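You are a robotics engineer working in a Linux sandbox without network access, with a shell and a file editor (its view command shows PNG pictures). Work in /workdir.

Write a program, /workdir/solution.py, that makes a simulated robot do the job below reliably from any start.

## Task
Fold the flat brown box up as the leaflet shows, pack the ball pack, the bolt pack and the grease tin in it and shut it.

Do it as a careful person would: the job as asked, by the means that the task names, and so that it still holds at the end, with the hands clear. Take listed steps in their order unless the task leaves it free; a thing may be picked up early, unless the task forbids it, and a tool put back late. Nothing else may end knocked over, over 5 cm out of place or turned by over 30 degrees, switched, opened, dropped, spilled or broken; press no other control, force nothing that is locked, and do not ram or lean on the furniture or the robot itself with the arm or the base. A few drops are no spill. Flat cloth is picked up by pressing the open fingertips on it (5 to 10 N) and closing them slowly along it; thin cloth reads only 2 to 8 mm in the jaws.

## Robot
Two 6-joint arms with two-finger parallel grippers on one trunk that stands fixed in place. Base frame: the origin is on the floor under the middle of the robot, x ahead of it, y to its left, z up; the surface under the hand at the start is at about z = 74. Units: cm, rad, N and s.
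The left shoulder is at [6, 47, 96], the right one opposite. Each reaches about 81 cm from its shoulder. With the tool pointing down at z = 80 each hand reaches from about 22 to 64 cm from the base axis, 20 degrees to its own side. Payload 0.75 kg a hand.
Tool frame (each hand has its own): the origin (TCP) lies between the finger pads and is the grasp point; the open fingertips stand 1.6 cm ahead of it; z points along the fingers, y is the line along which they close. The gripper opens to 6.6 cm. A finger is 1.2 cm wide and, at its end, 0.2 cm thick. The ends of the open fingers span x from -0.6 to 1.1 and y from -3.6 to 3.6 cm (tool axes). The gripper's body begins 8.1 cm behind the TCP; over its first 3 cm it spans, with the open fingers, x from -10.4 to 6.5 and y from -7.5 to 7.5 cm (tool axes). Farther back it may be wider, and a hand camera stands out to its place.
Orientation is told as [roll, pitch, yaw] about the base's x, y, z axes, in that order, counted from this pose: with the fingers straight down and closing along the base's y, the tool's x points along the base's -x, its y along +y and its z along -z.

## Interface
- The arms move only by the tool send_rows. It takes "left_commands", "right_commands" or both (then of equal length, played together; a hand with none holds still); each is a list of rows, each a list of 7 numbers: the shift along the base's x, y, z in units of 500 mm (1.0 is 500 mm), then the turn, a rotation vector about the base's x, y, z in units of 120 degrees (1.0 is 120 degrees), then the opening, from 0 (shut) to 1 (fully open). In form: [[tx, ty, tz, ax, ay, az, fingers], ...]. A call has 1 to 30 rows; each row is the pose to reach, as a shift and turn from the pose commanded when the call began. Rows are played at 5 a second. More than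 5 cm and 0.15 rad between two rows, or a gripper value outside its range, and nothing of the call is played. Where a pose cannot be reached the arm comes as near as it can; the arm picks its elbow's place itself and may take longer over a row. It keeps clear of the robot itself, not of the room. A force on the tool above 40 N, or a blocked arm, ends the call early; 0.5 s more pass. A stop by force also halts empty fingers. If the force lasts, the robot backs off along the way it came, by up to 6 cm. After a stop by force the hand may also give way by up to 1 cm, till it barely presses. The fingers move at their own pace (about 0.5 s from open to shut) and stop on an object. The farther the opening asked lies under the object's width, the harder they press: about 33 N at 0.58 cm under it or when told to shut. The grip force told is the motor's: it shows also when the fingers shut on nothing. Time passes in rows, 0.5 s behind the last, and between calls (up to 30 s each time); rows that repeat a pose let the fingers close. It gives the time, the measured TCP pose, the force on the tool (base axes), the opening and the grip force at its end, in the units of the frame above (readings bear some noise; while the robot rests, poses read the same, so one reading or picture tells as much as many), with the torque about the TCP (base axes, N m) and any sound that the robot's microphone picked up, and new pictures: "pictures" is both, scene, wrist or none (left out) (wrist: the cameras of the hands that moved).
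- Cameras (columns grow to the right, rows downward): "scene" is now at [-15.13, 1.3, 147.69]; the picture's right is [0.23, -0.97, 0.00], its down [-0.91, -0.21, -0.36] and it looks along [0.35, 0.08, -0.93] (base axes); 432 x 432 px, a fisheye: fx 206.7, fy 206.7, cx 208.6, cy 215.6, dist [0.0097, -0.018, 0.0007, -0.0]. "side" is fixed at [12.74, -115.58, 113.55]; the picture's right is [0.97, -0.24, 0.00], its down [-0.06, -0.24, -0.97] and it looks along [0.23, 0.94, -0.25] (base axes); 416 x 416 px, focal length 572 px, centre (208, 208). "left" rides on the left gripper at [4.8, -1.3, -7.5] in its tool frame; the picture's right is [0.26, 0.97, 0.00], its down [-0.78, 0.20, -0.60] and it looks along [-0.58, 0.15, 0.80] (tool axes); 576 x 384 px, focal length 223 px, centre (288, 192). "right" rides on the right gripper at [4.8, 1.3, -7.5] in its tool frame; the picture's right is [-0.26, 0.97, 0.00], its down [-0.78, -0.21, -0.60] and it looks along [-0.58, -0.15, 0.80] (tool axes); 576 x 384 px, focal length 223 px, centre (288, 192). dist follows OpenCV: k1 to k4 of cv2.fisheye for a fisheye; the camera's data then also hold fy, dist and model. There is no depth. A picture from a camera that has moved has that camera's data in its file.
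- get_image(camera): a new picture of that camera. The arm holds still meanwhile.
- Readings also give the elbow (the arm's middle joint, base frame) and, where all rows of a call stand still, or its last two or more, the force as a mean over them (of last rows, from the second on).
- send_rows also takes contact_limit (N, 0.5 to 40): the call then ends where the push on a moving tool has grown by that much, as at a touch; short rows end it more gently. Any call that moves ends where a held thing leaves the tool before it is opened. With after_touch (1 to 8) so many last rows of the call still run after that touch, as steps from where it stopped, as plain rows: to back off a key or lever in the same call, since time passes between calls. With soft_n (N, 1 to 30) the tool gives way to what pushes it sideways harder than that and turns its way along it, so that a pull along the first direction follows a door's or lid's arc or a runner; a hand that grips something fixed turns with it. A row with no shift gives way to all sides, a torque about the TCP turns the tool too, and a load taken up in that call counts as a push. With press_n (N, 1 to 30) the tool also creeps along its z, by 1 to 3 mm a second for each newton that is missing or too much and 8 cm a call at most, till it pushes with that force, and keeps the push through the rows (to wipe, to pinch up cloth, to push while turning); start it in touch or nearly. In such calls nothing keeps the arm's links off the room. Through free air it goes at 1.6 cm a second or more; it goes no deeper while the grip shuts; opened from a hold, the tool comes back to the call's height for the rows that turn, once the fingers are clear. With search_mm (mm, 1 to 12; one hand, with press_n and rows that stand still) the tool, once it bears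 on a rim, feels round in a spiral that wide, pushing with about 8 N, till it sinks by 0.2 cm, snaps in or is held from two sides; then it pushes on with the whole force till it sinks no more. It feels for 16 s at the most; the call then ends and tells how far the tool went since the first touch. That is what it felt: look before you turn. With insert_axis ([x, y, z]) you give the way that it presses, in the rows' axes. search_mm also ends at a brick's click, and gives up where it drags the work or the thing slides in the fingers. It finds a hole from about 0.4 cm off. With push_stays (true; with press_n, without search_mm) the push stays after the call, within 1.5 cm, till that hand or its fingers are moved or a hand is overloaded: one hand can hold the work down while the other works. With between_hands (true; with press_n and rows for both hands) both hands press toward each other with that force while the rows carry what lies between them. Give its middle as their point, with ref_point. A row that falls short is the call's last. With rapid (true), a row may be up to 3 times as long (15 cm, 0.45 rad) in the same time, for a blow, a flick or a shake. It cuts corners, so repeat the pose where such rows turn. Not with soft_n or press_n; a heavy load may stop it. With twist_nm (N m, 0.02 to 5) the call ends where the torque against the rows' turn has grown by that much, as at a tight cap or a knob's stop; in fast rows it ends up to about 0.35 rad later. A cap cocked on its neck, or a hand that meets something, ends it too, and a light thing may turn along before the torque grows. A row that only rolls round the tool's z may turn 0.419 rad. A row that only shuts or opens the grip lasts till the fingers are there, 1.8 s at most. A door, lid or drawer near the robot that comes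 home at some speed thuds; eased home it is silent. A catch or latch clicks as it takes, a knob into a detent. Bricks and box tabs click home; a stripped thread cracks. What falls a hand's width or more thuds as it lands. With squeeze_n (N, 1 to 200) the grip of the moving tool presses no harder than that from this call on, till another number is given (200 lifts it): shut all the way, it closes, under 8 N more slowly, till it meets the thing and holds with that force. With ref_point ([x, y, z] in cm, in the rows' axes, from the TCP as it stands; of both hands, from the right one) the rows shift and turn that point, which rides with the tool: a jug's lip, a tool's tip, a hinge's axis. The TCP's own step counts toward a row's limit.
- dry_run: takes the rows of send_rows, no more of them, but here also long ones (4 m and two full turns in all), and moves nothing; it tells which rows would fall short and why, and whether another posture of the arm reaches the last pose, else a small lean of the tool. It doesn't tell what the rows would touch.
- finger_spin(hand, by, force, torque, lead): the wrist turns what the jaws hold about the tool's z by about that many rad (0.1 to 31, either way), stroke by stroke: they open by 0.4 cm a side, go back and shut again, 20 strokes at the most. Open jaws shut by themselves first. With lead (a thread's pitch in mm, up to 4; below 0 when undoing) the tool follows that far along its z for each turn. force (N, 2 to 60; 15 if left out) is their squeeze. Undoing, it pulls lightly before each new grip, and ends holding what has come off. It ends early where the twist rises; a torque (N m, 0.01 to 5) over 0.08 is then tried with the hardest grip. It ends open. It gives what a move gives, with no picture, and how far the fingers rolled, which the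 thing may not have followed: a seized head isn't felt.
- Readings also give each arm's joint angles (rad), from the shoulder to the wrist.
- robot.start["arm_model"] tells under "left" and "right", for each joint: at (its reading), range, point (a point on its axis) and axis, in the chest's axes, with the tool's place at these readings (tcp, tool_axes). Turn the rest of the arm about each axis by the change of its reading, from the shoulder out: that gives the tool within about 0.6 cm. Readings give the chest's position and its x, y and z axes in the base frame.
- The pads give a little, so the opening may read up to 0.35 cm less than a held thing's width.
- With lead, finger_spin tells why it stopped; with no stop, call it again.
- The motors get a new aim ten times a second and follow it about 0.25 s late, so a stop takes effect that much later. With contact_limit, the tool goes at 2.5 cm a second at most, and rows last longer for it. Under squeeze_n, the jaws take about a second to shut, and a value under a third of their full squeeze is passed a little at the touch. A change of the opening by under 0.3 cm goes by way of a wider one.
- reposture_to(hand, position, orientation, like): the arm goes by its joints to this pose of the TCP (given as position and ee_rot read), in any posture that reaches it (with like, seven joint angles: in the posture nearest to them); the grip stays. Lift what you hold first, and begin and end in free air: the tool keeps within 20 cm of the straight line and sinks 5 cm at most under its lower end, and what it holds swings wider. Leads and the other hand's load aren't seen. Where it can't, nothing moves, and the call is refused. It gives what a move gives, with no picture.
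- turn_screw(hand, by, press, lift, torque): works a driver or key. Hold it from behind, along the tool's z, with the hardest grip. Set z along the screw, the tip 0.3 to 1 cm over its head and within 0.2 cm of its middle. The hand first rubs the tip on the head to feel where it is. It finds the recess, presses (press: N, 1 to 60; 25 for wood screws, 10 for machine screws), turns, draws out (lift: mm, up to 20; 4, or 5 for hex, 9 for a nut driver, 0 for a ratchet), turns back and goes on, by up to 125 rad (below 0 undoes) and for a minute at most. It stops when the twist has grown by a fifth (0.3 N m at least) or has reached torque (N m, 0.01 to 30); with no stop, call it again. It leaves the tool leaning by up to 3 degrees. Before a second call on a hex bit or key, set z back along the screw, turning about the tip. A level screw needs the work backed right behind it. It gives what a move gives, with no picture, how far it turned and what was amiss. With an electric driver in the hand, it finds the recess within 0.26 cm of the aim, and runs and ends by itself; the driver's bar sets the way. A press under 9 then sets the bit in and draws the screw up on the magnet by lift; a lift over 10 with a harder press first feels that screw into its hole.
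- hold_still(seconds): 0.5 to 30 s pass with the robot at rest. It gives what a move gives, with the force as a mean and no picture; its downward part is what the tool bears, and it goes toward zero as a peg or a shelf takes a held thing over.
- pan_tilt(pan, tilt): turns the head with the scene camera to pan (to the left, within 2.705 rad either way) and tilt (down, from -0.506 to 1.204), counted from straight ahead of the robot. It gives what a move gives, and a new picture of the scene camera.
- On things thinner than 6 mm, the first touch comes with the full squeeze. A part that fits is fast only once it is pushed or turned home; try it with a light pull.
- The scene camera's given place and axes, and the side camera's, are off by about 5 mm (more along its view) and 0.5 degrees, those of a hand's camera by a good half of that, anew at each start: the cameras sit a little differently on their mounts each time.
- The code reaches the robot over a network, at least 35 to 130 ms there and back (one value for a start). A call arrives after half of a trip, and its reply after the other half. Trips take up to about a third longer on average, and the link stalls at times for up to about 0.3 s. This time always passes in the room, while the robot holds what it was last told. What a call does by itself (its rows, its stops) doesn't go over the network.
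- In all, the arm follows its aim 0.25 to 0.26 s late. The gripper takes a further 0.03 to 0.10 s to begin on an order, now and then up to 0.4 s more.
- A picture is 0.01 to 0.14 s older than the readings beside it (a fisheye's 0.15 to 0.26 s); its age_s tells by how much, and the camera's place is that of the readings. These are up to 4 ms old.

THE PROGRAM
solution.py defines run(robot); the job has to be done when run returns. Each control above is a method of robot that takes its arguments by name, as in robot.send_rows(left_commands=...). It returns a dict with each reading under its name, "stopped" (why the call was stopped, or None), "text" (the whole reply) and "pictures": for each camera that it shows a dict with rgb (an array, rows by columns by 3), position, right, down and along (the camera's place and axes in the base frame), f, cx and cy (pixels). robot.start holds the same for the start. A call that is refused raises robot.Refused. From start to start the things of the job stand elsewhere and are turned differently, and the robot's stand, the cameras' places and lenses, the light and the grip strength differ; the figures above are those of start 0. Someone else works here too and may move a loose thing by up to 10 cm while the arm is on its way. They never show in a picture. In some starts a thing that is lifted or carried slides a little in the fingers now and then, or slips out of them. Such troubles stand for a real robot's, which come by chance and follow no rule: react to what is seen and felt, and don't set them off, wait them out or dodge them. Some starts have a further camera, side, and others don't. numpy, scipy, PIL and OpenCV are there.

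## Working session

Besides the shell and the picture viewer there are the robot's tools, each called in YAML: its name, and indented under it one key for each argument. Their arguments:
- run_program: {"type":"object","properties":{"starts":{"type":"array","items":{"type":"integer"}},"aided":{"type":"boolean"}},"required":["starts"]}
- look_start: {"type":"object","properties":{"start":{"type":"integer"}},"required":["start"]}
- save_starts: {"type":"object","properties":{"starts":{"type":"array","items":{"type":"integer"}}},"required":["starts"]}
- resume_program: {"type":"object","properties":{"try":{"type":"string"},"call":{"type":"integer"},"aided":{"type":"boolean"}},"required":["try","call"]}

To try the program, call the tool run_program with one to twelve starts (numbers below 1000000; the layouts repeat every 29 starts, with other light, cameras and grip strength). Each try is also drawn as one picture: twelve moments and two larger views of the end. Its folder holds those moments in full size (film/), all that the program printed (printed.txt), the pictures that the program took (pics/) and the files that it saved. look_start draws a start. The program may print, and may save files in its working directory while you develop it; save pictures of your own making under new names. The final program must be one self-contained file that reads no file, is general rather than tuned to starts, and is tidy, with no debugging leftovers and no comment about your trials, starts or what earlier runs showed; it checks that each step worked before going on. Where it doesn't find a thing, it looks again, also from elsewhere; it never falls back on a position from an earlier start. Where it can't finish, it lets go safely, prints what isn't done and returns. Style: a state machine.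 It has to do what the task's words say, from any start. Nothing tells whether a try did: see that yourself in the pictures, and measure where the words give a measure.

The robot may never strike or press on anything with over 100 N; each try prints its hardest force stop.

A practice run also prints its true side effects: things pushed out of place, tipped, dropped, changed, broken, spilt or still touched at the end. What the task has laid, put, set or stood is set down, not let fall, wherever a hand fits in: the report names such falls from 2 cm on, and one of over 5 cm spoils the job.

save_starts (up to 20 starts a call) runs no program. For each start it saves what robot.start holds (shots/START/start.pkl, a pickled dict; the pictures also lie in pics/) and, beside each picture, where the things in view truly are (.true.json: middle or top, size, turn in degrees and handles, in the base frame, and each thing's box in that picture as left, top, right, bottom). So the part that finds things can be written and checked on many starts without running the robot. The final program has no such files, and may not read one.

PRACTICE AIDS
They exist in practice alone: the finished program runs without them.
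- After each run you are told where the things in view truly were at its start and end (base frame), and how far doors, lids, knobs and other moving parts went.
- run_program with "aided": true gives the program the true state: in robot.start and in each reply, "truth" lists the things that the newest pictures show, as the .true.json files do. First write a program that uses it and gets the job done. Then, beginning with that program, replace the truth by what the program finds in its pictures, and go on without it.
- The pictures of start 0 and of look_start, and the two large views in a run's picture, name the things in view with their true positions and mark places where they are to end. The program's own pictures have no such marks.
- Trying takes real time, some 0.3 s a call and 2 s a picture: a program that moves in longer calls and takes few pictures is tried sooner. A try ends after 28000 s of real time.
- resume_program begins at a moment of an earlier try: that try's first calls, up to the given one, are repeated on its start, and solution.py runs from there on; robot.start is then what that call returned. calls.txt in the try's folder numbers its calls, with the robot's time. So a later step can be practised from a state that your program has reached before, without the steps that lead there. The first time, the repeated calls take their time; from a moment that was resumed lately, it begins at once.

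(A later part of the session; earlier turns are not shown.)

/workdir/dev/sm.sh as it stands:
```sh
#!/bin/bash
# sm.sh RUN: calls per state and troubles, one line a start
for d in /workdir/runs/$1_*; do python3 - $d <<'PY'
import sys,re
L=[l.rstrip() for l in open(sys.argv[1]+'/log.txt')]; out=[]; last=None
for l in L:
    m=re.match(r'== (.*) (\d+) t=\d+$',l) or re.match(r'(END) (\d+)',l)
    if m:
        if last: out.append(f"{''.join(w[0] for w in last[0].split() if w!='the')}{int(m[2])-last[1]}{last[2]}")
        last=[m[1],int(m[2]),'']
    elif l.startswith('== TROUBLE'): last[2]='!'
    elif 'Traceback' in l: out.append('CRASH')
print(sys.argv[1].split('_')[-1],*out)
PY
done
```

run_program:
  starts: [1,6,9,2,5,10,11,12]
  aided: true

```text
start 1: the program ran to its end; ended at 773 s after 429 calls; force stops 0; side effects: none; picture: runs/042_start1/film.png
truly, at the start (base frame, cm): flat brown box middle [38.9, -7.2, 74.1], turned 154.0 degrees; ball pack middle [30.5, 18.0, 75.0], turned -75.0 degrees; flat brown box inside top [38.8, -7.3, 74.3], turned 154.0 degrees; bolt pack middle [45.0, 20.7, 75.0], turned -58.0 degrees; grease tin middle [60.4, 14.5, 75.0], turned -17.0 degrees; flat brown box right back ear middle [24.0, -11.8, 74.1], turned to 0.0 degrees (shut 90.0, open 0.0); flat brown box right side middle [28.7, -2.2, 74.1], turned to -0.0 degrees (shut 90.0, open 0.0); flat brown box back wall middle [34.1, -16.9, 74.1], turned to -0.0 degrees (shut 90.0, open 0.0); flat brown box right front ear middle [33.5, 7.5, 74.1], turned to -0.0 degrees (shut 90.0, open 0.0); flat brown box right lid wing middle [20.2, -21.9, 74.1], turned to 0.0 degrees (shut 90.0, open 0.0); flat brown box lid middle [29.6, -26.1, 74.1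], turned to 0.0 degrees (shut 90.0, open 0.0); flat brown box inner wall middle [46.3, 7.9, 74.1], turned to -0.0 degrees (shut 90.0, open 0.0); flat brown box wall top middle [45.0, 5.2, 74.1], turned to -0.0 degrees (shut 90.0, open 0.0); flat brown box front wall middle [43.7, 2.6, 74.1], turned to -0.0 degrees (shut 90.0, open 0.0); flat brown box left back ear middle [44.3, -21.8, 74.1], turned to 0.0 degrees (shut 90.0, open 0.0); flat brown box left side middle [49.1, -12.1, 74.1], turned to -0.0 degrees (shut 90.0, open 0.0)
truly, at the end (base frame, cm): flat brown box middle [38.9, -4.0, 74.1], turned -173.0 degrees; ball pack middle [35.6, -1.3, 75.3], turned -84.0 degrees; flat brown box inside top [38.9, -4.2, 74.3], turned -173.0 degrees; bolt pack middle [41.6, -0.4, 75.3], turned -83.0 degrees; grease tin middle [39.5, -7.2, 75.3], turned -41.0 degrees; flat brown box wall top middle [37.9, 3.8, 79.5], turned to 86.8 degrees (shut 90.0, open 0.0); flat brown box front wall middle [37.9, 4.1, 76.8], turned to 89.5 degrees (shut 90.0, open 0.0); flat brown box right back ear middle [34.2, -12.5, 76.8], turned to 90.0 degrees (shut 90.0, open 0.0); flat brown box left front ear middle [43.6, 4.5, 76.8], turned to 89.6 degrees (shut 90.0, open 0.0); flat brown box inner wall middle [38.0, 3.4, 76.9], turned to 92.4 degrees (shut 90.0, open 0.0); flat brown box back wall middle [39.9, -12.1, 76.8], turned to 90.5 degrees (shut 90.0, open 0.0); flat brown box lid flap middle [38.0, 3.1, 76.6], turned to 88.2 degrees (shut 90.0, open 0.0); flat brown box right front ear middle [32.3, 3.1, 76.8], turned to 89.6 degrees (shut 90.0, open 0.0); flat brown box left back ear middle [45.6, -11.0, 76.8], turned to 90.0 degrees (shut 90.0, open 0.0); flat brown box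 lid middle [39.0, -4.4, 79.1], turned to 92.0 degrees (shut 90.0, open 0.0); flat brown box right lid wing middle [30.7, -5.2, 77.1], turned to 88.0 degrees (shut 90.0, open 0.0)
truly, parts that move: flat brown box right back ear turns from 90 (shut) to 0 (open) degrees: 0 at the start, -46 to 145.3 on the way, 90 at the end; flat brown box right side turns from 90 (shut) to 0 (open) degrees: -0 at the start, -0 to 151.2 on the way, 89.5 at the end; flat brown box back wall turns from 90 (shut) to 0 (open) degrees: -0 at the start, -0.7 to 90.5 on the way, 90.5 at the end; flat brown box right front ear turns from 90 (shut) to 0 (open) degrees: -0 at the start, -46.1 to 144.3 on the way, 89.6 at the end; flat brown box right lid wing turns from 90 (shut) to 0 (open) degrees: 0 at the start, 0 to 115.6 on the way, 88 at the end; flat brown box lid turns from 90 (shut) to 0 (open) degrees: 0 at the start, -0.9 to 92 on the way, 92 at the end; flat brown box inner wall turns from 90 (shut) to 0 (open) degrees: -0 at the start, -0 to 109.9 on the way, 92.4 at the end; flat brown box wall top turns from 90 (shut) to 0 (open) degrees: -0 at the start, -0.3 to 93.9 on the way, 86.8 at the end
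The box is folded, packed and shut.

start 6: the program ran to its end; ended at 320 s after 207 calls; force stops 0; side effects: none; picture: runs/042_start6/film.png
truly, at the start (base frame, cm): flat brown box middle [32.9, -7.3, 74.1], turned -162.0 degrees; ball pack middle [29.6, 22.8, 75.0], turned -41.0 degrees; flat brown box inside top [32.9, -7.4, 74.3], turned -162.0 degrees; bolt pack middle [44.5, 32.7, 75.0], turned -11.0 degrees; grease tin middle [44.0, 19.3, 75.0], turned 49.0 degrees; flat brown box front wall middle [29.5, 3.0, 74.1], turned to -0.0 degrees (shut 90.0, open 0.0); flat brown box left side middle [43.6, -3.7, 74.1], turned to -0.0 degrees (shut 90.0, open 0.0); flat brown box wall top middle [28.5, 5.9, 74.1], turned to -0.0 degrees (shut 90.0, open 0.0); flat brown box left front ear middle [40.2, 6.5, 74.1], turned to -0.0 degrees (shut 90.0, open 0.0); flat brown box inner wall middle [27.6, 8.6, 74.1], turned to -0.0 degrees (shut 90.0, open 0.0); flat brown box back wall middle [36.3, -17.5, 74.1], turned to -0.0 degrees (shut 90.0, open 0.0); flat brown box right side middle [22.1, -10.8, 74.1], turned to -0.0 degrees (shut 90.0, open 0.0); flat brown box left back ear middle [47.0, -13.9, 74.1], turned to 0.0 degrees (shut 90.0, open 0.0); flat brown box right back ear middle [25.5, -21.0, 74.1], turned to 0.0 degrees (shut 90.0, open 0.0); leaflet middle [64.7, -12.1, 87.3], turned -89.0 degrees; flat brown box lid middle [39.5, -27.3, 74.1], turned to 0.0 degrees (shut 90.0, open 0.0)
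truly, at the end (base frame, cm): flat brown box middle [39.5, -5.5, 74.2], turned -178.0 degrees; ball pack middle [35.4, 27.2, 75.0], turned -92.0 degrees; flat brown box inside top [39.5, -5.7, 74.3], turned -178.0 degrees; bolt pack middle [44.5, 32.7, 75.0], turned -11.0 degrees; grease tin middle [51.4, 27.1, 75.0], turned 49.0 degrees; flat brown box right front ear middle [28.9, 4.4, 76.9], turned to -29.4 degrees (shut 90.0, open 0.0); flat brown box inner wall middle [38.8, 11.2, 74.2], turned to 0.6 degrees (shut 90.0, open 0.0); flat brown box wall top middle [38.9, 8.3, 74.2], turned to 0.4 degrees (shut 90.0, open 0.0); flat brown box front wall middle [39.1, 5.3, 74.2], turned to -1.2 degrees (shut 90.0, open 0.0); flat brown box left front ear middle [49.2, 5.6, 76.5], turned to 0.0 degrees (shut 90.0, open 0.0); leaflet middle [64.7, -12.1, 87.3], turned -89.0 degrees; flat brown box right side middle [30.8, -5.9, 76.9], turned to 88.7 degrees (shut 90.0, open 0.0)
truly, parts that move: flat brown box front wall turns from 90 (shut) to 0 (open) degrees: -0 at the start, -1.6 to 0.1 on the way, -1.2 at the end; flat brown box left side turns from 90 (shut) to 0 (open) degrees: -0 at the start, -0 to 100.6 on the way, 56.1 at the end; flat brown box wall top turns from 90 (shut) to 0 (open) degrees: -0 at the start, -0.3 to 0.4 on the way, 0.4 at the end; flat brown box left front ear turns from 90 (shut) to 0 (open) degrees: -0 at the start, -0 to -0 on the way, 0 at the end; flat brown box inner wall turns from 90 (shut) to 0 (open) degrees: -0 at the start, -0 to 0.8 on the way, 0.6 at the end; flat brown box back wall turns from 90 (shut) to 0 (open) degrees: -0 at the start, -0.4 to 0.4 on the way, 0.3 at the end; flat brown box right side turns from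 90 (shut) to 0 (open) degrees: -0 at the start, -0 to 153.7 on the way, 88.7 at the end; flat brown box left back ear turns from 90 (shut) to 0 (open) degrees: 0 at the start, -0.4 to 0 on the way, -0.4 at the end
Trouble in 'fold in the back ears': the far back ear wasn't caught
Trouble in 'fold in the back ears': a hand fell short
Trouble in 'fold in the back ears': a hand fell short
Trouble in 'fold in the back ears': a hand fell short
Not done: fold in the back ears, clear the way again, fold in the front ears, fold up the front wall, roll the front wall over the ears, lock its tabs, fold the far wing, fold the near wing, fold the flap, raise the lid, pack the ball pack, pack the bolt pack, pack the grease tin, tip the lid over, tuck in the wings, tuck in the flap, press the lid shut

start 9: the program ran to its end; ended at 944 s after 525 calls; force stops 0; side effects: none; picture: runs/042_start9/film.png
truly, at the start (base frame, cm): flat brown box middle [38.0, -3.5, 74.1], turned 160.0 degrees; ball pack middle [28.5, 35.3, 75.0], turned 146.0 degrees; flat brown box inside top [37.9, -3.6, 74.3], turned 160.0 degrees; bolt pack middle [51.1, 26.3, 75.0], turned 105.0 degrees; grease tin middle [29.0, 19.8, 75.0], turned -34.0 degrees; flat brown box right side middle [27.3, 0.4, 74.1], turned to -0.0 degrees (shut 90.0, open 0.0); flat brown box right front ear middle [31.0, 10.5, 74.1], turned to -0.0 degrees (shut 90.0, open 0.0); flat brown box right back ear middle [23.7, -9.7, 74.1], turned to 0.0 degrees (shut 90.0, open 0.0); flat brown box front wall middle [41.7, 6.7, 74.1], turned to -0.0 degrees (shut 90.0, open 0.0); flat brown box wall top middle [42.7, 9.5, 74.1], turned to -0.0 degrees (shut 90.0, open 0.0); flat brown box back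 wall middle [34.3, -13.6, 74.1], turned to -0.0 degrees (shut 90.0, open 0.0); flat brown box inner wall middle [43.7, 12.3, 74.1], turned to -0.0 degrees (shut 90.0, open 0.0); flat brown box left side middle [48.6, -7.3, 74.1], turned to -0.0 degrees (shut 90.0, open 0.0); flat brown box left front ear middle [52.3, 2.8, 74.1], turned to -0.0 degrees (shut 90.0, open 0.0); flat brown box right lid wing middle [21.0, -20.1, 74.1], turned to 0.0 degrees (shut 90.0, open 0.0); flat brown box left back ear middle [44.9, -17.4, 74.1], turned to 0.0 degrees (shut 90.0, open 0.0)
truly, at the end (base frame, cm): flat brown box middle [39.2, -4.7, 74.1], turned -172.0 degrees; ball pack middle [36.0, -2.3, 75.3], turned 97.0 degrees; flat brown box inside top [39.2, -4.9, 74.3], turned -172.0 degrees; bolt pack middle [42.2, -1.2, 75.3], turned 97.0 degrees; grease tin middle [39.6, -8.1, 75.3], turned -26.0 degrees; flat brown box lid middle [39.3, -5.2, 79.1], turned to 92.0 degrees (shut 90.0, open 0.0); flat brown box wall top middle [38.1, 3.0, 79.5], turned to 86.9 degrees (shut 90.0, open 0.0); flat brown box back wall middle [40.3, -12.8, 76.8], turned to 90.5 degrees (shut 90.0, open 0.0); flat brown box right side middle [30.6, -6.0, 76.8], turned to 89.6 degrees (shut 90.0, open 0.0); flat brown box front wall middle [38.0, 3.4, 76.8], turned to 89.5 degrees (shut 90.0, open 0.0); flat brown box inner wall middle [38.1, 2.7, 76.9], turned to 92.3 degrees (shut 90.0, open 0.0); flat brown box right front ear middle [32.4, 2.2, 76.8], turned to 89.6 degrees (shut 90.0, open 0.0); flat brown box left back ear middle [46.0, -11.7, 76.8], turned to 90.0 degrees (shut 90.0, open 0.0); flat brown box lid flap middle [38.2, 2.3, 76.6], turned to 88.2 degrees (shut 90.0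, open 0.0); flat brown box left lid wing middle [47.4, -3.8, 77.1], turned to 88.0 degrees (shut 90.0, open 0.0); flat brown box left front ear middle [43.8, 3.8, 76.8], turned to 89.6 degrees (shut 90.0, open 0.0)
truly, parts that move: flat brown box right side turns from 90 (shut) to 0 (open) degrees: -0 at the start, -0 to 153.4 on the way, 89.6 at the end; flat brown box right front ear turns from 90 (shut) to 0 (open) degrees: -0 at the start, -53.9 to 144.1 on the way, 89.6 at the end; flat brown box right back ear turns from 90 (shut) to 0 (open) degrees: 0 at the start, -53.9 to 144.9 on the way, 89.5 at the end; flat brown box front wall turns from 90 (shut) to 0 (open) degrees: -0 at the start, -0.1 to 90.5 on the way, 89.5 at the end; flat brown box wall top turns from 90 (shut) to 0 (open) degrees: -0 at the start, -0.8 to 97.1 on the way, 86.9 at the end; flat brown box back wall turns from 90 (shut) to 0 (open) degrees: -0 at the start, -0.7 to 90.5 on the way, 90.5 at the end; flat brown box inner wall turns from 90 (shut) to 0 (open) degrees: -0 at the start, -0 to 109.1 on the way, 92.3 at the end; flat brown box left side turns from 90 (shut) to 0 (open) degrees: -0 at the start, -0 to 158.1 on the way, 89.7 at the end
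Trouble in 'press the lid shut': the lid doesn't stay shut
Trouble in 'press the lid shut': the lid doesn't stay shut
Trouble in 'press the lid shut': the lid doesn't stay shut
Trouble in 'press the lid shut': the lid doesn't stay shut
Not done: press the lid shut

start 2: the program ran to its end; ended at 750 s after 416 calls; force stops 0; side effects: none; picture: runs/042_start2/film.png
truly, at the start (base frame, cm): flat brown box middle [40.1, -5.7, 74.1], turned -174.0 degrees; ball pack middle [46.1, 25.2, 75.0], turned -84.0 degrees; flat brown box inside top [40.1, -5.9, 74.3], turned -174.0 degrees; bolt pack middle [58.5, 23.0, 75.0], turned -61.0 degrees; grease tin middle [33.4, 19.5, 75.0], turned -3.0 degrees; flat brown box right side middle [28.9, -6.8, 74.1], turned to -0.0 degrees (shut 90.0, open 0.0); flat brown box right front ear middle [27.8, 3.9, 74.1], turned to -0.0 degrees (shut 90.0, open 0.0); flat brown box right back ear middle [29.9, -17.5, 74.1], turned to 0.0 degrees (shut 90.0, open 0.0); flat brown box front wall middle [39.1, 5.1, 74.1], turned to -0.0 degrees (shut 90.0, open 0.0); flat brown box back wall middle [41.2, -16.5, 74.1], turned to -0.0 degrees (shut 90.0, open 0.0); flat brown box wall top middle [38.8, 8.1, 74.1], turned to -0.0 degrees (shut 90.0, open 0.0); flat brown box inner wall middle [38.5, 11.0, 74.1], turned to -0.0 degrees (shut 90.0, open 0.0); flat brown box right lid wing middle [32.1, -28.1, 74.1], turned to 0.0 degrees (shut 90.0, open 0.0); flat brown box left side middle [51.4, -4.6, 74.1], turned to -0.0 degrees (shut 90.0, open 0.0); flat brown box lid middle [42.2, -26.7, 74.1], turned to 0.0 degrees (shut 90.0, open 0.0); flat brown box left front ear middle [50.3, 6.1, 74.1], turned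 to -0.0 degrees (shut 90.0, open 0.0)
truly, at the end (base frame, cm): flat brown box middle [38.2, -3.9, 74.1], turned -174.0 degrees; ball pack middle [34.8, -1.5, 75.3], turned -82.0 degrees; flat brown box inside top [38.2, -4.1, 74.3], turned -174.0 degrees; bolt pack middle [41.0, -0.8, 75.3], turned -83.0 degrees; grease tin middle [38.5, -7.5, 75.3], turned 2.0 degrees; flat brown box wall top middle [37.3, 3.9, 79.5], turned to 87.8 degrees (shut 90.0, open 0.0); flat brown box front wall middle [37.3, 4.2, 76.8], turned to 89.5 degrees (shut 90.0, open 0.0); flat brown box right back ear middle [33.3, -12.3, 76.8], turned to 90.0 degrees (shut 90.0, open 0.0); flat brown box back wall middle [39.1, -12.0, 76.8], turned to 90.5 degrees (shut 90.0, open 0.0); flat brown box left front ear middle [43.0, 4.5, 76.8], turned to 89.6 degrees (shut 90.0, open 0.0); flat brown box inner wall middle [37.4, 3.5, 76.9], turned to 91.4 degrees (shut 90.0, open 0.0); flat brown box lid flap middle [37.4, 3.2, 76.6], turned to 88.2 degrees (shut 90.0, open 0.0); flat brown box right front ear middle [31.6, 3.2, 76.8], turned to 89.6 degrees (shut 90.0, open 0.0); flat brown box left back ear middle [44.7, -11.1, 76.8], turned to 90.0 degrees (shut 90.0, open 0.0); flat brown box lid middle [38.2, -4.4, 79.1], turned to 92.0 degrees (shut 90.0, open 0.0); flat brown box right lid wing middle [30.0, -5.0, 77.1], turned to 88.0 degrees (shut 90.0, open 0.0)
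truly, parts that move: flat brown box right side turns from 90 (shut) to 0 (open) degrees: -0 at the start, -0 to 154.1 on the way, 89.6 at the end; flat brown box right front ear turns from 90 (shut) to 0 (open) degrees: -0 at the start, -56.6 to 145.1 on the way, 89.6 at the end; flat brown box right back ear turns from 90 (shut) to 0 (open) degrees: 0 at the start, -56.5 to 144.7 on the way, 90 at the end; flat brown box front wall turns from 90 (shut) to 0 (open) degrees: -0 at the start, -0 to 90.5 on the way, 89.5 at the end; flat brown box back wall turns from 90 (shut) to 0 (open) degrees: -0 at the start, -2 to 90.5 on the way, 90.5 at the end; flat brown box wall top turns from 90 (shut) to 0 (open) degrees: -0 at the start, -0.3 to 97.2 on the way, 87.8 at the end; flat brown box inner wall turns from 90 (shut) to 0 (open) degrees: -0 at the start, -0 to 109 on the way, 91.4 at the end; flat brown box right lid wing turns from 90 (shut) to 0 (open) degrees: 0 at the start, 0 to 113.4 on the way, 88 at the end
The box is folded, packed and shut.

start 5: the program ran to its end; ended at 976 s after 540 calls; force stops 1, the hardest at 40 N; side effects: none; picture: runs/042_start5/film.png
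truly, at the start (base frame, cm): flat brown box middle [37.2, -16.6, 74.1], turned -174.0 degrees; ball pack middle [29.7, 25.6, 75.0], turned 98.0 degrees; flat brown box inside top [37.2, -16.8, 74.3], turned -174.0 degrees; bolt pack middle [53.2, 10.7, 75.0], turned -98.0 degrees; grease tin middle [42.9, 12.5, 75.0], turned 4.0 degrees; flat brown box back wall middle [38.3, -27.4, 74.1], turned to -0.0 degrees (shut 90.0, open 0.0); flat brown box right side middle [26.0, -17.7, 74.1], turned to -0.0 degrees (shut 90.0, open 0.0); flat brown box left side middle [48.5, -15.5, 74.1], turned to -0.0 degrees (shut 90.0, open 0.0); flat brown box front wall middle [36.2, -5.8, 74.1], turned to -0.0 degrees (shut 90.0, open 0.0); flat brown box right back ear middle [27.0, -28.4, 74.1], turned to 0.0 degrees (shut 90.0, open 0.0); flat brown box left back ear middle [49.5, -26.2, 74.1], turned to 0.0 degrees (shut 90.0, open 0.0); flat brown box wall top middle [35.9, -2.9, 74.1], turned to -0.0 degrees (shut 90.0, open 0.0); flat brown box right front ear middle [24.9, -7.0, 74.1], turned to -0.0 degrees (shut 90.0, open 0.0); flat brown box left front ear middle [47.4, -4.8, 74.1], turned to -0.0 degrees (shut 90.0, open 0.0); flat brown box inner wall middle [35.6, 0.1, 74.1], turned to -0.0 degrees (shut 90.0, open 0.0); flat brown box lid middle [39.3, -37.6, 74.1], turned to 0.0 degrees (shut 90.0, open 0.0)
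truly, at the end (base frame, cm): flat brown box middle [45.5, -10.4, 74.1], turned 104.0 degrees; ball pack middle [46.5, -3.3, 75.3], turned 14.0 degrees; flat brown box inside top [45.3, -10.4, 74.3], turned 104.0 degrees; bolt pack middle [49.4, -11.9, 75.3], turned -159.0 degrees; grease tin middle [40.4, -5.6, 75.3], turned -64.0 degrees; flat brown box wall top middle [53.1, -8.4, 79.5], turned to 86.6 degrees (shut 90.0, open 0.0); flat brown box lid flap middle [38.7, -12.1, 93.8], turned to 69.5 degrees (shut 90.0, open 0.0); flat brown box right front ear middle [51.6, -2.8, 76.9], turned to 89.6 degrees (shut 90.0, open 0.0); glue stick middle [70.0, 11.0, 78.8], turned -90.0 degrees; flat brown box front wall middle [53.4, -8.3, 76.8], turned to 89.5 degrees (shut 90.0, open 0.0); flat brown box inner wall middle [52.7, -8.5, 76.9], turned to 92.7 degrees (shut 90.0, open 0.0); flat brown box right lid wing middle [34.5, -3.2, 85.9], turned to 44.7 degrees (shut 90.0, open 0.0); flat brown box right side middle [43.3, -1.9, 76.8], turned to 89.0 degrees (shut 90.0, open 0.0); leaflet middle [65.4, -19.2, 87.3], turned -90.0 degrees; flat brown box left front ear middle [54.5, -13.9, 76.7], turned to 89.6 degrees (shut 90.0, open 0.0); flat brown box lid middle [35.5, -12.9, 85.8], turned to 48.4 degrees (shut 90.0, open 0.0)
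truly, parts that move: flat brown box back wall turns from 90 (shut) to 0 (open) degrees: -0 at the start, -1.2 to 90.5 on the way, 50.6 at the end; flat brown box right side turns from 90 (shut) to 0 (open) degrees: -0 at the start, -0 to 152.7 on the way, 89 at the end; flat brown box left side turns from 90 (shut) to 0 (open) degrees: -0 at the start, -0 to 158.2 on the way, 91.4 at the end; flat brown box front wall turns from 90 (shut) to 0 (open) degrees: -0 at the start, -0.2 to 90.5 on the way, 89.5 at the end; flat brown box right back ear turns from 90 (shut) to 0 (open) degrees: 0 at the start, -51.5 to 144.8 on the way, 86.5 at the end; flat brown box left back ear turns from 90 (shut) to 0 (open) degrees: 0 at the start, -68 to 145.2 on the way, 88.4 at the end; flat brown box wall top turns from 90 (shut) to 0 (open) degrees: -0 at the start, -0.3 to 91.4 on the way, 86.6 at the end; flat brown box right front ear turns from 90 (shut) to 0 (open) degrees: -0 at the start, -51.6 to 144.7 on the way, 89.6 at the end
Trouble in 'fold up the near side': stopped in row 9 (left hand): the force on the tool passed its limit at 40 N (the readings are from after the stop); the commanded pose is now the measured one
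Trouble in 'tuck in the wings': the box isn't where it was
Trouble in 'tip the lid over': a hand fell short
Trouble in 'tuck in the wings': the box isn't where it was
Trouble in 'tuck in the wings': the box isn't where it was
Trouble in 'tip the lid over': a hand fell short
Trouble in 'tip the lid over': a hand fell short
Trouble in 'tip the lid over': a hand fell short
Not done: tip the lid over, tuck in the wings, tuck in the flap, press the lid shut

start 10: the program ran to its end; ended at 870 s after 505 calls; force stops 0; side effects: none; picture: runs/042_start10/film.png
truly, at the start (base frame, cm): flat brown box middle [37.2, -9.1, 74.1], turned -178.0 degrees; ball pack middle [41.8, 13.8, 75.0], turned -167.0 degrees; flat brown box inside top [37.2, -9.2, 74.3], turned -178.0 degrees; bolt pack middle [51.6, 19.8, 75.0], turned 133.0 degrees; grease tin middle [34.9, 24.9, 75.0], turned 126.0 degrees; flat brown box right side middle [25.9, -9.4, 74.1], turned to -0.0 degrees (shut 90.0, open 0.0); flat brown box right front ear middle [25.7, 1.4, 74.1], turned to -0.0 degrees (shut 90.0, open 0.0); flat brown box front wall middle [36.9, 1.7, 74.1], turned to -0.0 degrees (shut 90.0, open 0.0); flat brown box wall top middle [36.9, 4.7, 74.1], turned to -0.0 degrees (shut 90.0, open 0.0); flat brown box inner wall middle [36.8, 7.7, 74.1], turned to -0.0 degrees (shut 90.0, open 0.0); flat brown box right back ear middle [26.2, -20.1, 74.1], turned to 0.0 degrees (shut 90.0, open 0.0); flat brown box back wall middle [37.5, -19.9, 74.1], turned to -0.0 degrees (shut 90.0, open 0.0); flat brown box left side middle [48.6, -8.8, 74.1], turned to -0.0 degrees (shut 90.0, open 0.0); flat brown box left front ear middle [48.2, 2.0, 74.1], turned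 to -0.0 degrees (shut 90.0, open 0.0); masking tape middle [72.0, 24.0, 75.2], turned -90.0 degrees; flat brown box left back ear middle [48.8, -19.5, 74.1], turned to 0.0 degrees (shut 90.0, open 0.0)
truly, at the end (base frame, cm): flat brown box middle [37.9, 9.7, 74.2], turned -174.0 degrees; ball pack middle [48.0, 29.3, 75.0], turned 89.0 degrees; flat brown box inside top [37.9, 9.5, 74.3], turned -174.0 degrees; bolt pack middle [53.6, 27.3, 75.0], turned 89.0 degrees; grease tin middle [41.8, 27.1, 75.0], turned 126.0 degrees; flat brown box right back ear middle [33.1, 1.0, 76.8], turned to 84.1 degrees (shut 90.0, open 0.0); flat brown box lid flap middle [41.3, -20.5, 75.6], turned to 42.5 degrees (shut 90.0, open 0.0); flat brown box left back ear middle [44.5, 2.3, 76.8], turned to 85.0 degrees (shut 90.0, open 0.0); flat brown box back wall middle [39.1, -1.0, 74.2], turned to -0.0 degrees (shut 90.0, open 0.0); flat brown box right lid wing middle [31.0, -12.7, 75.8], turned to 56.0 degrees (shut 90.0, open 0.0); flat brown box lid middle [40.2, -11.3, 74.1], turned to 0.0 degrees (shut 90.0, open 0.0); flat brown box right side middle [29.2, 8.7, 76.8], turned to 89.6 degrees (shut 90.0, open 0.0); flat brown box left lid wing middle [49.5, -10.6, 75.9], turned to 56.5 degrees (shut 90.0, open 0.0); flat brown box left side middle [46.5, 10.7, 76.8], turned to 89.9 degrees (shut 90.0, open 0.0); flat brown box wall top middle [37.0, 17.5, 79.5], turned to 86.6 degrees (shut 90.0, open 0.0); flat brown box inner wall middle [37.0, 17.1, 76.9], turned to 92.6 degrees (shut 90.0, open 0.0)
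truly, parts that move: flat brown box right side turns from 90 (shut) to 0 (open) degrees: -0 at the start, -0 to 151.5 on the way, 89.6 at the end; flat brown box right front ear turns from 90 (shut) to 0 (open) degrees: -0 at the start, -47.3 to 144.4 on the way, 89.6 at the end; flat brown box front wall turns from 90 (shut) to 0 (open) degrees: -0 at the start, -0 to 90.5 on the way, 89.5 at the end; flat brown box wall top turns from 90 (shut) to 0 (open) degrees: -0 at the start, -0.3 to 96.7 on the way, 86.6 at the end; flat brown box inner wall turns from 90 (shut) to 0 (open) degrees: -0 at the start, -0 to 108.6 on the way, 92.6 at the end; flat brown box right back ear turns from 90 (shut) to 0 (open) degrees: 0 at the start, -47.3 to 144.9 on the way, 84.1 at the end; flat brown box back wall turns from 90 (shut) to 0 (open) degrees: -0 at the start, -1.1 to 0.5 on the way, -0 at the end; flat brown box left side turns from 90 (shut) to 0 (open) degrees: -0 at the start, -0 to 158.4 on the way, 89.9 at the end
Trouble in 'fold the flap': the flap can't be pried up
Trouble in 'fold the flap': the flap can't be pried up
Trouble in 'fold the flap': the flap can't be pried up
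Trouble in 'fold the flap': the flap can't be pried up
Not done: fold the flap, raise the lid, pack the ball pack, pack the bolt pack, pack the grease tin, tip the lid over, tuck in the wings, tuck in the flap, press the lid shut

start 11: the program ran to its end; ended at 199 s after 122 calls; force stops 0; side effects: none; picture: runs/042_start11/film.png
truly, at the start (base frame, cm): flat brown box middle [44.0, -6.0, 74.1], turned -174.0 degrees; ball pack middle [57.8, 27.9, 75.0], turned -75.0 degrees; flat brown box inside top [44.1, -6.2, 74.3], turned -174.0 degrees; bolt pack middle [31.5, 25.0, 75.0], turned -135.0 degrees; grease tin middle [44.9, 22.2, 75.0], turned -136.0 degrees; flat brown box right side middle [32.8, -7.2, 74.1], turned to -0.0 degrees (shut 90.0, open 0.0); flat brown box right front ear middle [31.7, 3.5, 74.1], turned to -0.0 degrees (shut 90.0, open 0.0); flat brown box right back ear middle [33.9, -17.9, 74.1], turned to 0.0 degrees (shut 90.0, open 0.0); flat brown box front wall middle [42.9, 4.8, 74.1], turned to -0.0 degrees (shut 90.0, open 0.0); flat brown box wall top middle [42.6, 7.7, 74.1], turned to -0.0 degrees (shut 90.0, open 0.0); flat brown box back wall middle [45.2, -16.8, 74.1], turned to -0.0 degrees (shut 90.0, open 0.0); flat brown box inner wall middle [42.3, 10.7, 74.1], turned to -0.0 degrees (shut 90.0, open 0.0); flat brown box left side middle [55.3, -4.8, 74.1], turned to -0.0 degrees (shut 90.0, open 0.0); flat brown box left front ear middle [54.1, 5.9, 74.1], turned to -0.0 degrees (shut 90.0, open 0.0); flat brown box right lid wing middle [36.1, -28.4, 74.1], turned to 0.0 degrees (shut 90.0, open 0.0); flat brown box left back ear middle [56.4, -15.5, 74.1], turned to 0.0 degrees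 (shut 90.0, open 0.0)
truly, at the end (base frame, cm): flat brown box middle [44.0, -6.0, 74.1], turned -174.0 degrees; ball pack middle [57.8, 27.9, 75.0], turned -75.0 degrees; flat brown box inside top [44.1, -6.2, 74.3], turned -174.0 degrees; bolt pack middle [30.5, 32.5, 75.0], turned 89.0 degrees; grease tin middle [46.5, 29.9, 76.6], turned -97.0 degrees; flat brown box lid middle [46.3, -27.0, 74.1], turned to 0.0 degrees (shut 90.0, open 0.0); flat brown box right lid wing middle [36.1, -28.4, 74.1], turned to 0.0 degrees (shut 90.0, open 0.0); flat brown box lid flap middle [47.3, -36.8, 74.1], turned to 0.0 degrees (shut 90.0, open 0.0); flat brown box back wall middle [45.2, -16.8, 74.1], turned to -0.0 degrees (shut 90.0, open 0.0); flat brown box right back ear middle [33.9, -17.9, 74.1], turned to 0.0 degrees (shut 90.0, open 0.0); flat brown box left lid wing middle [56.5, -26.3, 74.1], turned to 0.0 degrees (shut 90.0, open 0.0); flat brown box right front ear middle [31.7, 3.5, 74.1], turned to -0.0 degrees (shut 90.0, open 0.0); flat brown box inner wall middle [42.3, 10.7, 74.1], turned to -0.0 degrees (shut 90.0, open 0.0); flat brown box wall top middle [42.6, 7.7, 74.1], turned to -0.0 degrees (shut 90.0, open 0.0); flat brown box front wall middle [42.9, 4.8, 74.1], turned to -0.0 degrees (shut 90.0, open 0.0); flat brown box left back ear middle [56.4, -15.5, 74.1], turned to 0.0 degrees (shut 90.0, open 0.0)
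truly, parts that move: flat brown box right side turns from 90 (shut) to 0 (open) degrees: -0 at the start, -0 to -0 on the way, -0 at the end; flat brown box right front ear turns from 90 (shut) to 0 (open) degrees: -0 at the start, -0 to -0 on the way, -0 at the end; flat brown box right back ear turns from 90 (shut) to 0 (open) degrees: 0 at the start, 0 to 0 on the way, 0 at the end; flat brown box front wall turns from 90 (shut) to 0 (open) degrees: -0 at the start, -0 to -0 on the way, -0 at the end; flat brown box wall top turns from 90 (shut) to 0 (open) degrees: -0 at the start, -0 to -0 on the way, -0 at the end; flat brown box back wall turns from 90 (shut) to 0 (open) degrees: -0 at the start, -0 to -0 on the way, -0 at the end; flat brown box inner wall turns from 90 (shut) to 0 (open) degrees: -0 at the start, -0 to -0 on the way, -0 at the end; flat brown box left side turns from 90 (shut) to 0 (open) degrees: -0 at the start, -0 to -0 on the way, -0 at the end
Trouble in 'clear the way': the grease tin doesn't show
Trouble in 'clear the way': the grease tin doesn't show
Trouble in 'clear the way': the grease tin doesn't show
Trouble in 'clear the way': the grease tin doesn't show
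Not done: clear the way, fold up the far side, fold up the near side, fold in the back ears, clear the way again, fold in the front ears, fold up the front wall, roll the front wall over the ears, lock its tabs, fold the far wing, fold the near wing, fold the flap, raise the lid, pack the ball pack, pack the bolt pack, pack the grease tin, tip the lid over, tuck in the wings, tuck in the flap, press the lid shut

start 12: the program ran to its end; ended at 734 s after 411 calls; force stops 0; side effects: none; picture: runs/042_start12/film.png
truly, at the start (base frame, cm): flat brown box middle [43.5, -8.3, 74.1], turned 174.0 degrees; ball pack middle [31.2, 21.9, 75.0], turned -119.0 degrees; flat brown box inside top [43.5, -8.5, 74.3], turned 174.0 degrees; bolt pack middle [60.9, 26.4, 75.0], turned 112.0 degrees; grease tin middle [57.4, 13.7, 75.0], turned 44.0 degrees; flat brown box right side middle [32.3, -7.2, 74.1], turned to -0.0 degrees (shut 90.0, open 0.0); flat brown box right front ear middle [33.3, 3.5, 74.1], turned to -0.0 degrees (shut 90.0, open 0.0); flat brown box right back ear middle [31.2, -17.9, 74.1], turned to 0.0 degrees (shut 90.0, open 0.0); flat brown box front wall middle [44.6, 2.5, 74.1], turned to -0.0 degrees (shut 90.0, open 0.0); flat brown box back wall middle [42.5, -19.1, 74.1], turned to -0.0 degrees (shut 90.0, open 0.0); flat brown box wall top middle [44.9, 5.5, 74.1], turned to -0.0 degrees (shut 90.0, open 0.0); flat brown box inner wall middle [45.1, 8.4, 74.1], turned to -0.0 degrees (shut 90.0, open 0.0); flat brown box right lid wing middle [31.2, -28.7, 74.1], turned to 0.0 degrees (shut 90.0, open 0.0); flat brown box left side middle [54.8, -9.4, 74.1], turned to -0.0 degrees (shut 90.0, open 0.0);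 flat brown box lid middle [41.5, -29.3, 74.1], turned to 0.0 degrees (shut 90.0, open 0.0); flat brown box left front ear middle [55.8, 1.3, 74.1], turned to -0.0 degrees (shut 90.0, open 0.0)
truly, at the end (base frame, cm): flat brown box middle [38.9, -3.9, 74.1], turned -175.0 degrees; ball pack middle [35.8, -1.2, 75.3], turned -86.0 degrees; flat brown box inside top [38.9, -4.1, 74.3], turned -175.0 degrees; bolt pack middle [41.9, -0.5, 75.3], turned 95.0 degrees; grease tin middle [39.2, -7.0, 75.3], turned -12.0 degrees; flat brown box wall top middle [38.2, 3.9, 79.5], turned to 85.2 degrees (shut 90.0, open 0.0); flat brown box front wall middle [38.2, 4.3, 76.8], turned to 89.5 degrees (shut 90.0, open 0.0); flat brown box right back ear middle [33.9, -12.2, 76.8], turned to 90.0 degrees (shut 90.0, open 0.0); flat brown box left front ear middle [43.9, 4.4, 76.8], turned to 89.6 degrees (shut 90.0, open 0.0); flat brown box inner wall middle [38.2, 3.6, 76.9], turned to 94.0 degrees (shut 90.0, open 0.0); flat brown box back wall middle [39.6, -12.0, 76.8], turned to 90.5 degrees (shut 90.0, open 0.0); flat brown box lid flap middle [38.2, 3.2, 76.6], turned to 88.3 degrees (shut 90.0, open 0.0); flat brown box right front ear middle [32.5, 3.4, 76.8], turned to 89.6 degrees (shut 90.0, open 0.0); flat brown box left back ear middle [45.3, -11.2, 76.8], turned to 90.0 degrees (shut 90.0, open 0.0); flat brown box lid middle [38.9, -4.3, 79.1], turned to 92.0 degrees (shut 90.0, open 0.0); flat brown box right lid wing middle [30.7, -4.8, 77.1], turned to 88.0 degrees (shut 90.0, open 0.0)
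truly, parts that move: flat brown box right side turns from 90 (shut) to 0 (open) degrees: -0 at the start, -0 to 152.9 on the way, 89.7 at the end; flat brown box right front ear turns from 90 (shut) to 0 (open) degrees: -0 at the start, -52.4 to 145.6 on the way, 89.6 at the end; flat brown box right back ear turns from 90 (shut) to 0 (open) degrees: 0 at the start, -52.3 to 145.7 on the way, 90 at the end; flat brown box front wall turns from 90 (shut) to 0 (open) degrees: -0 at the start, -0.4 to 90.5 on the way, 89.5 at the end; flat brown box back wall turns from 90 (shut) to 0 (open) degrees: -0 at the start, -0.8 to 90.5 on the way, 90.5 at the end; flat brown box wall top turns from 90 (shut) to 0 (open) degrees: -0 at the start, -0.3 to 96.9 on the way, 85.2 at the end; flat brown box inner wall turns from 90 (shut) to 0 (open) degrees: -0 at the start, -0 to 109.1 on the way, 94 at the end; flat brown box right lid wing turns from 90 (shut) to 0 (open) degrees: 0 at the start, 0 to 110.6 on the way, 88 at the end
The box is folded, packed and shut.
```

```bash
cd /workdir; dev/sm.sh 042; grep -n "==" runs/042_start6/log.txt | head -12
```

```text
start1 fb9 cw21 fufs47 funs28 fibe26 cwa3 fife35 fufw19 rfwoe6 lit9 ffw45 fnw31 ff27 rl25 pbp14 pbp14 pgt24 tlo14 tiw13 tif9 pls8 tha2
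start10 fb9 cw31 fufs38 funs28 fibe26 cwa3 fife44 fufw21 rfwoe6 lit11 ffw38 fnw26 ff55! ff58! ff58! ff53!
start11 fb9 cw43! cw25! cw25! cw20!
start12 fb9 cw23 fufs38 funs29 fibe26 cwa3 fife35 fufw20 rfwoe6 lit11 ffw44 fnw26 ff28 rl25 pbp14 pbp14 pgt14 tlo14 tiw13 tif9 pls8 tha2
start2 fb9 cw29 fufs37 funs29 fibe26 cwa3 fife35 fufw21 rfwoe6 lit9 ffw45 fnw26 ff28 rl25 pbp14 pbp14 pgt14 tlo14 tiw13 tif9 pls8 tha2
start5 fb9 cw23 fufs38 funs19! funs29 fibe26 cwa3 fife35 fufw20 rfwoe6 lit9 ffw44 fnw26 ff34 rl25 pbp14 pbp18 pgt14 tlo14 tiw21! tlo12! tlo13 tiw21! tlo13 tiw23! tlo31!
start6 fb9 cw21 fufs64 funs53 fibe47! fibe13!
start9 fb9 cw29 fufs47 funs35 fibe26 cwa7 fife35 fufw19 rfwoe6 lit9 ffw44 fnw26 ff28 rl25 pbp22 pbp14 pgt14 tlo14 tiw13 tif9 pls18! tif9 pls18! tif9 pls18! tif9 pls13!
1:== find the box 0 t=0
12:== clear the way 9 t=12
38:== fold up the far side 30 t=46
123:== fold up the near side 94 t=136
189:== fold in the back ears 147 t=211
208:== TROUBLE fold in the back ears 165 the far back ear wasn't caught
249:== fold in the back ears 194 t=291
259:== TROUBLE fold in the back ears 199 a hand fell short
```

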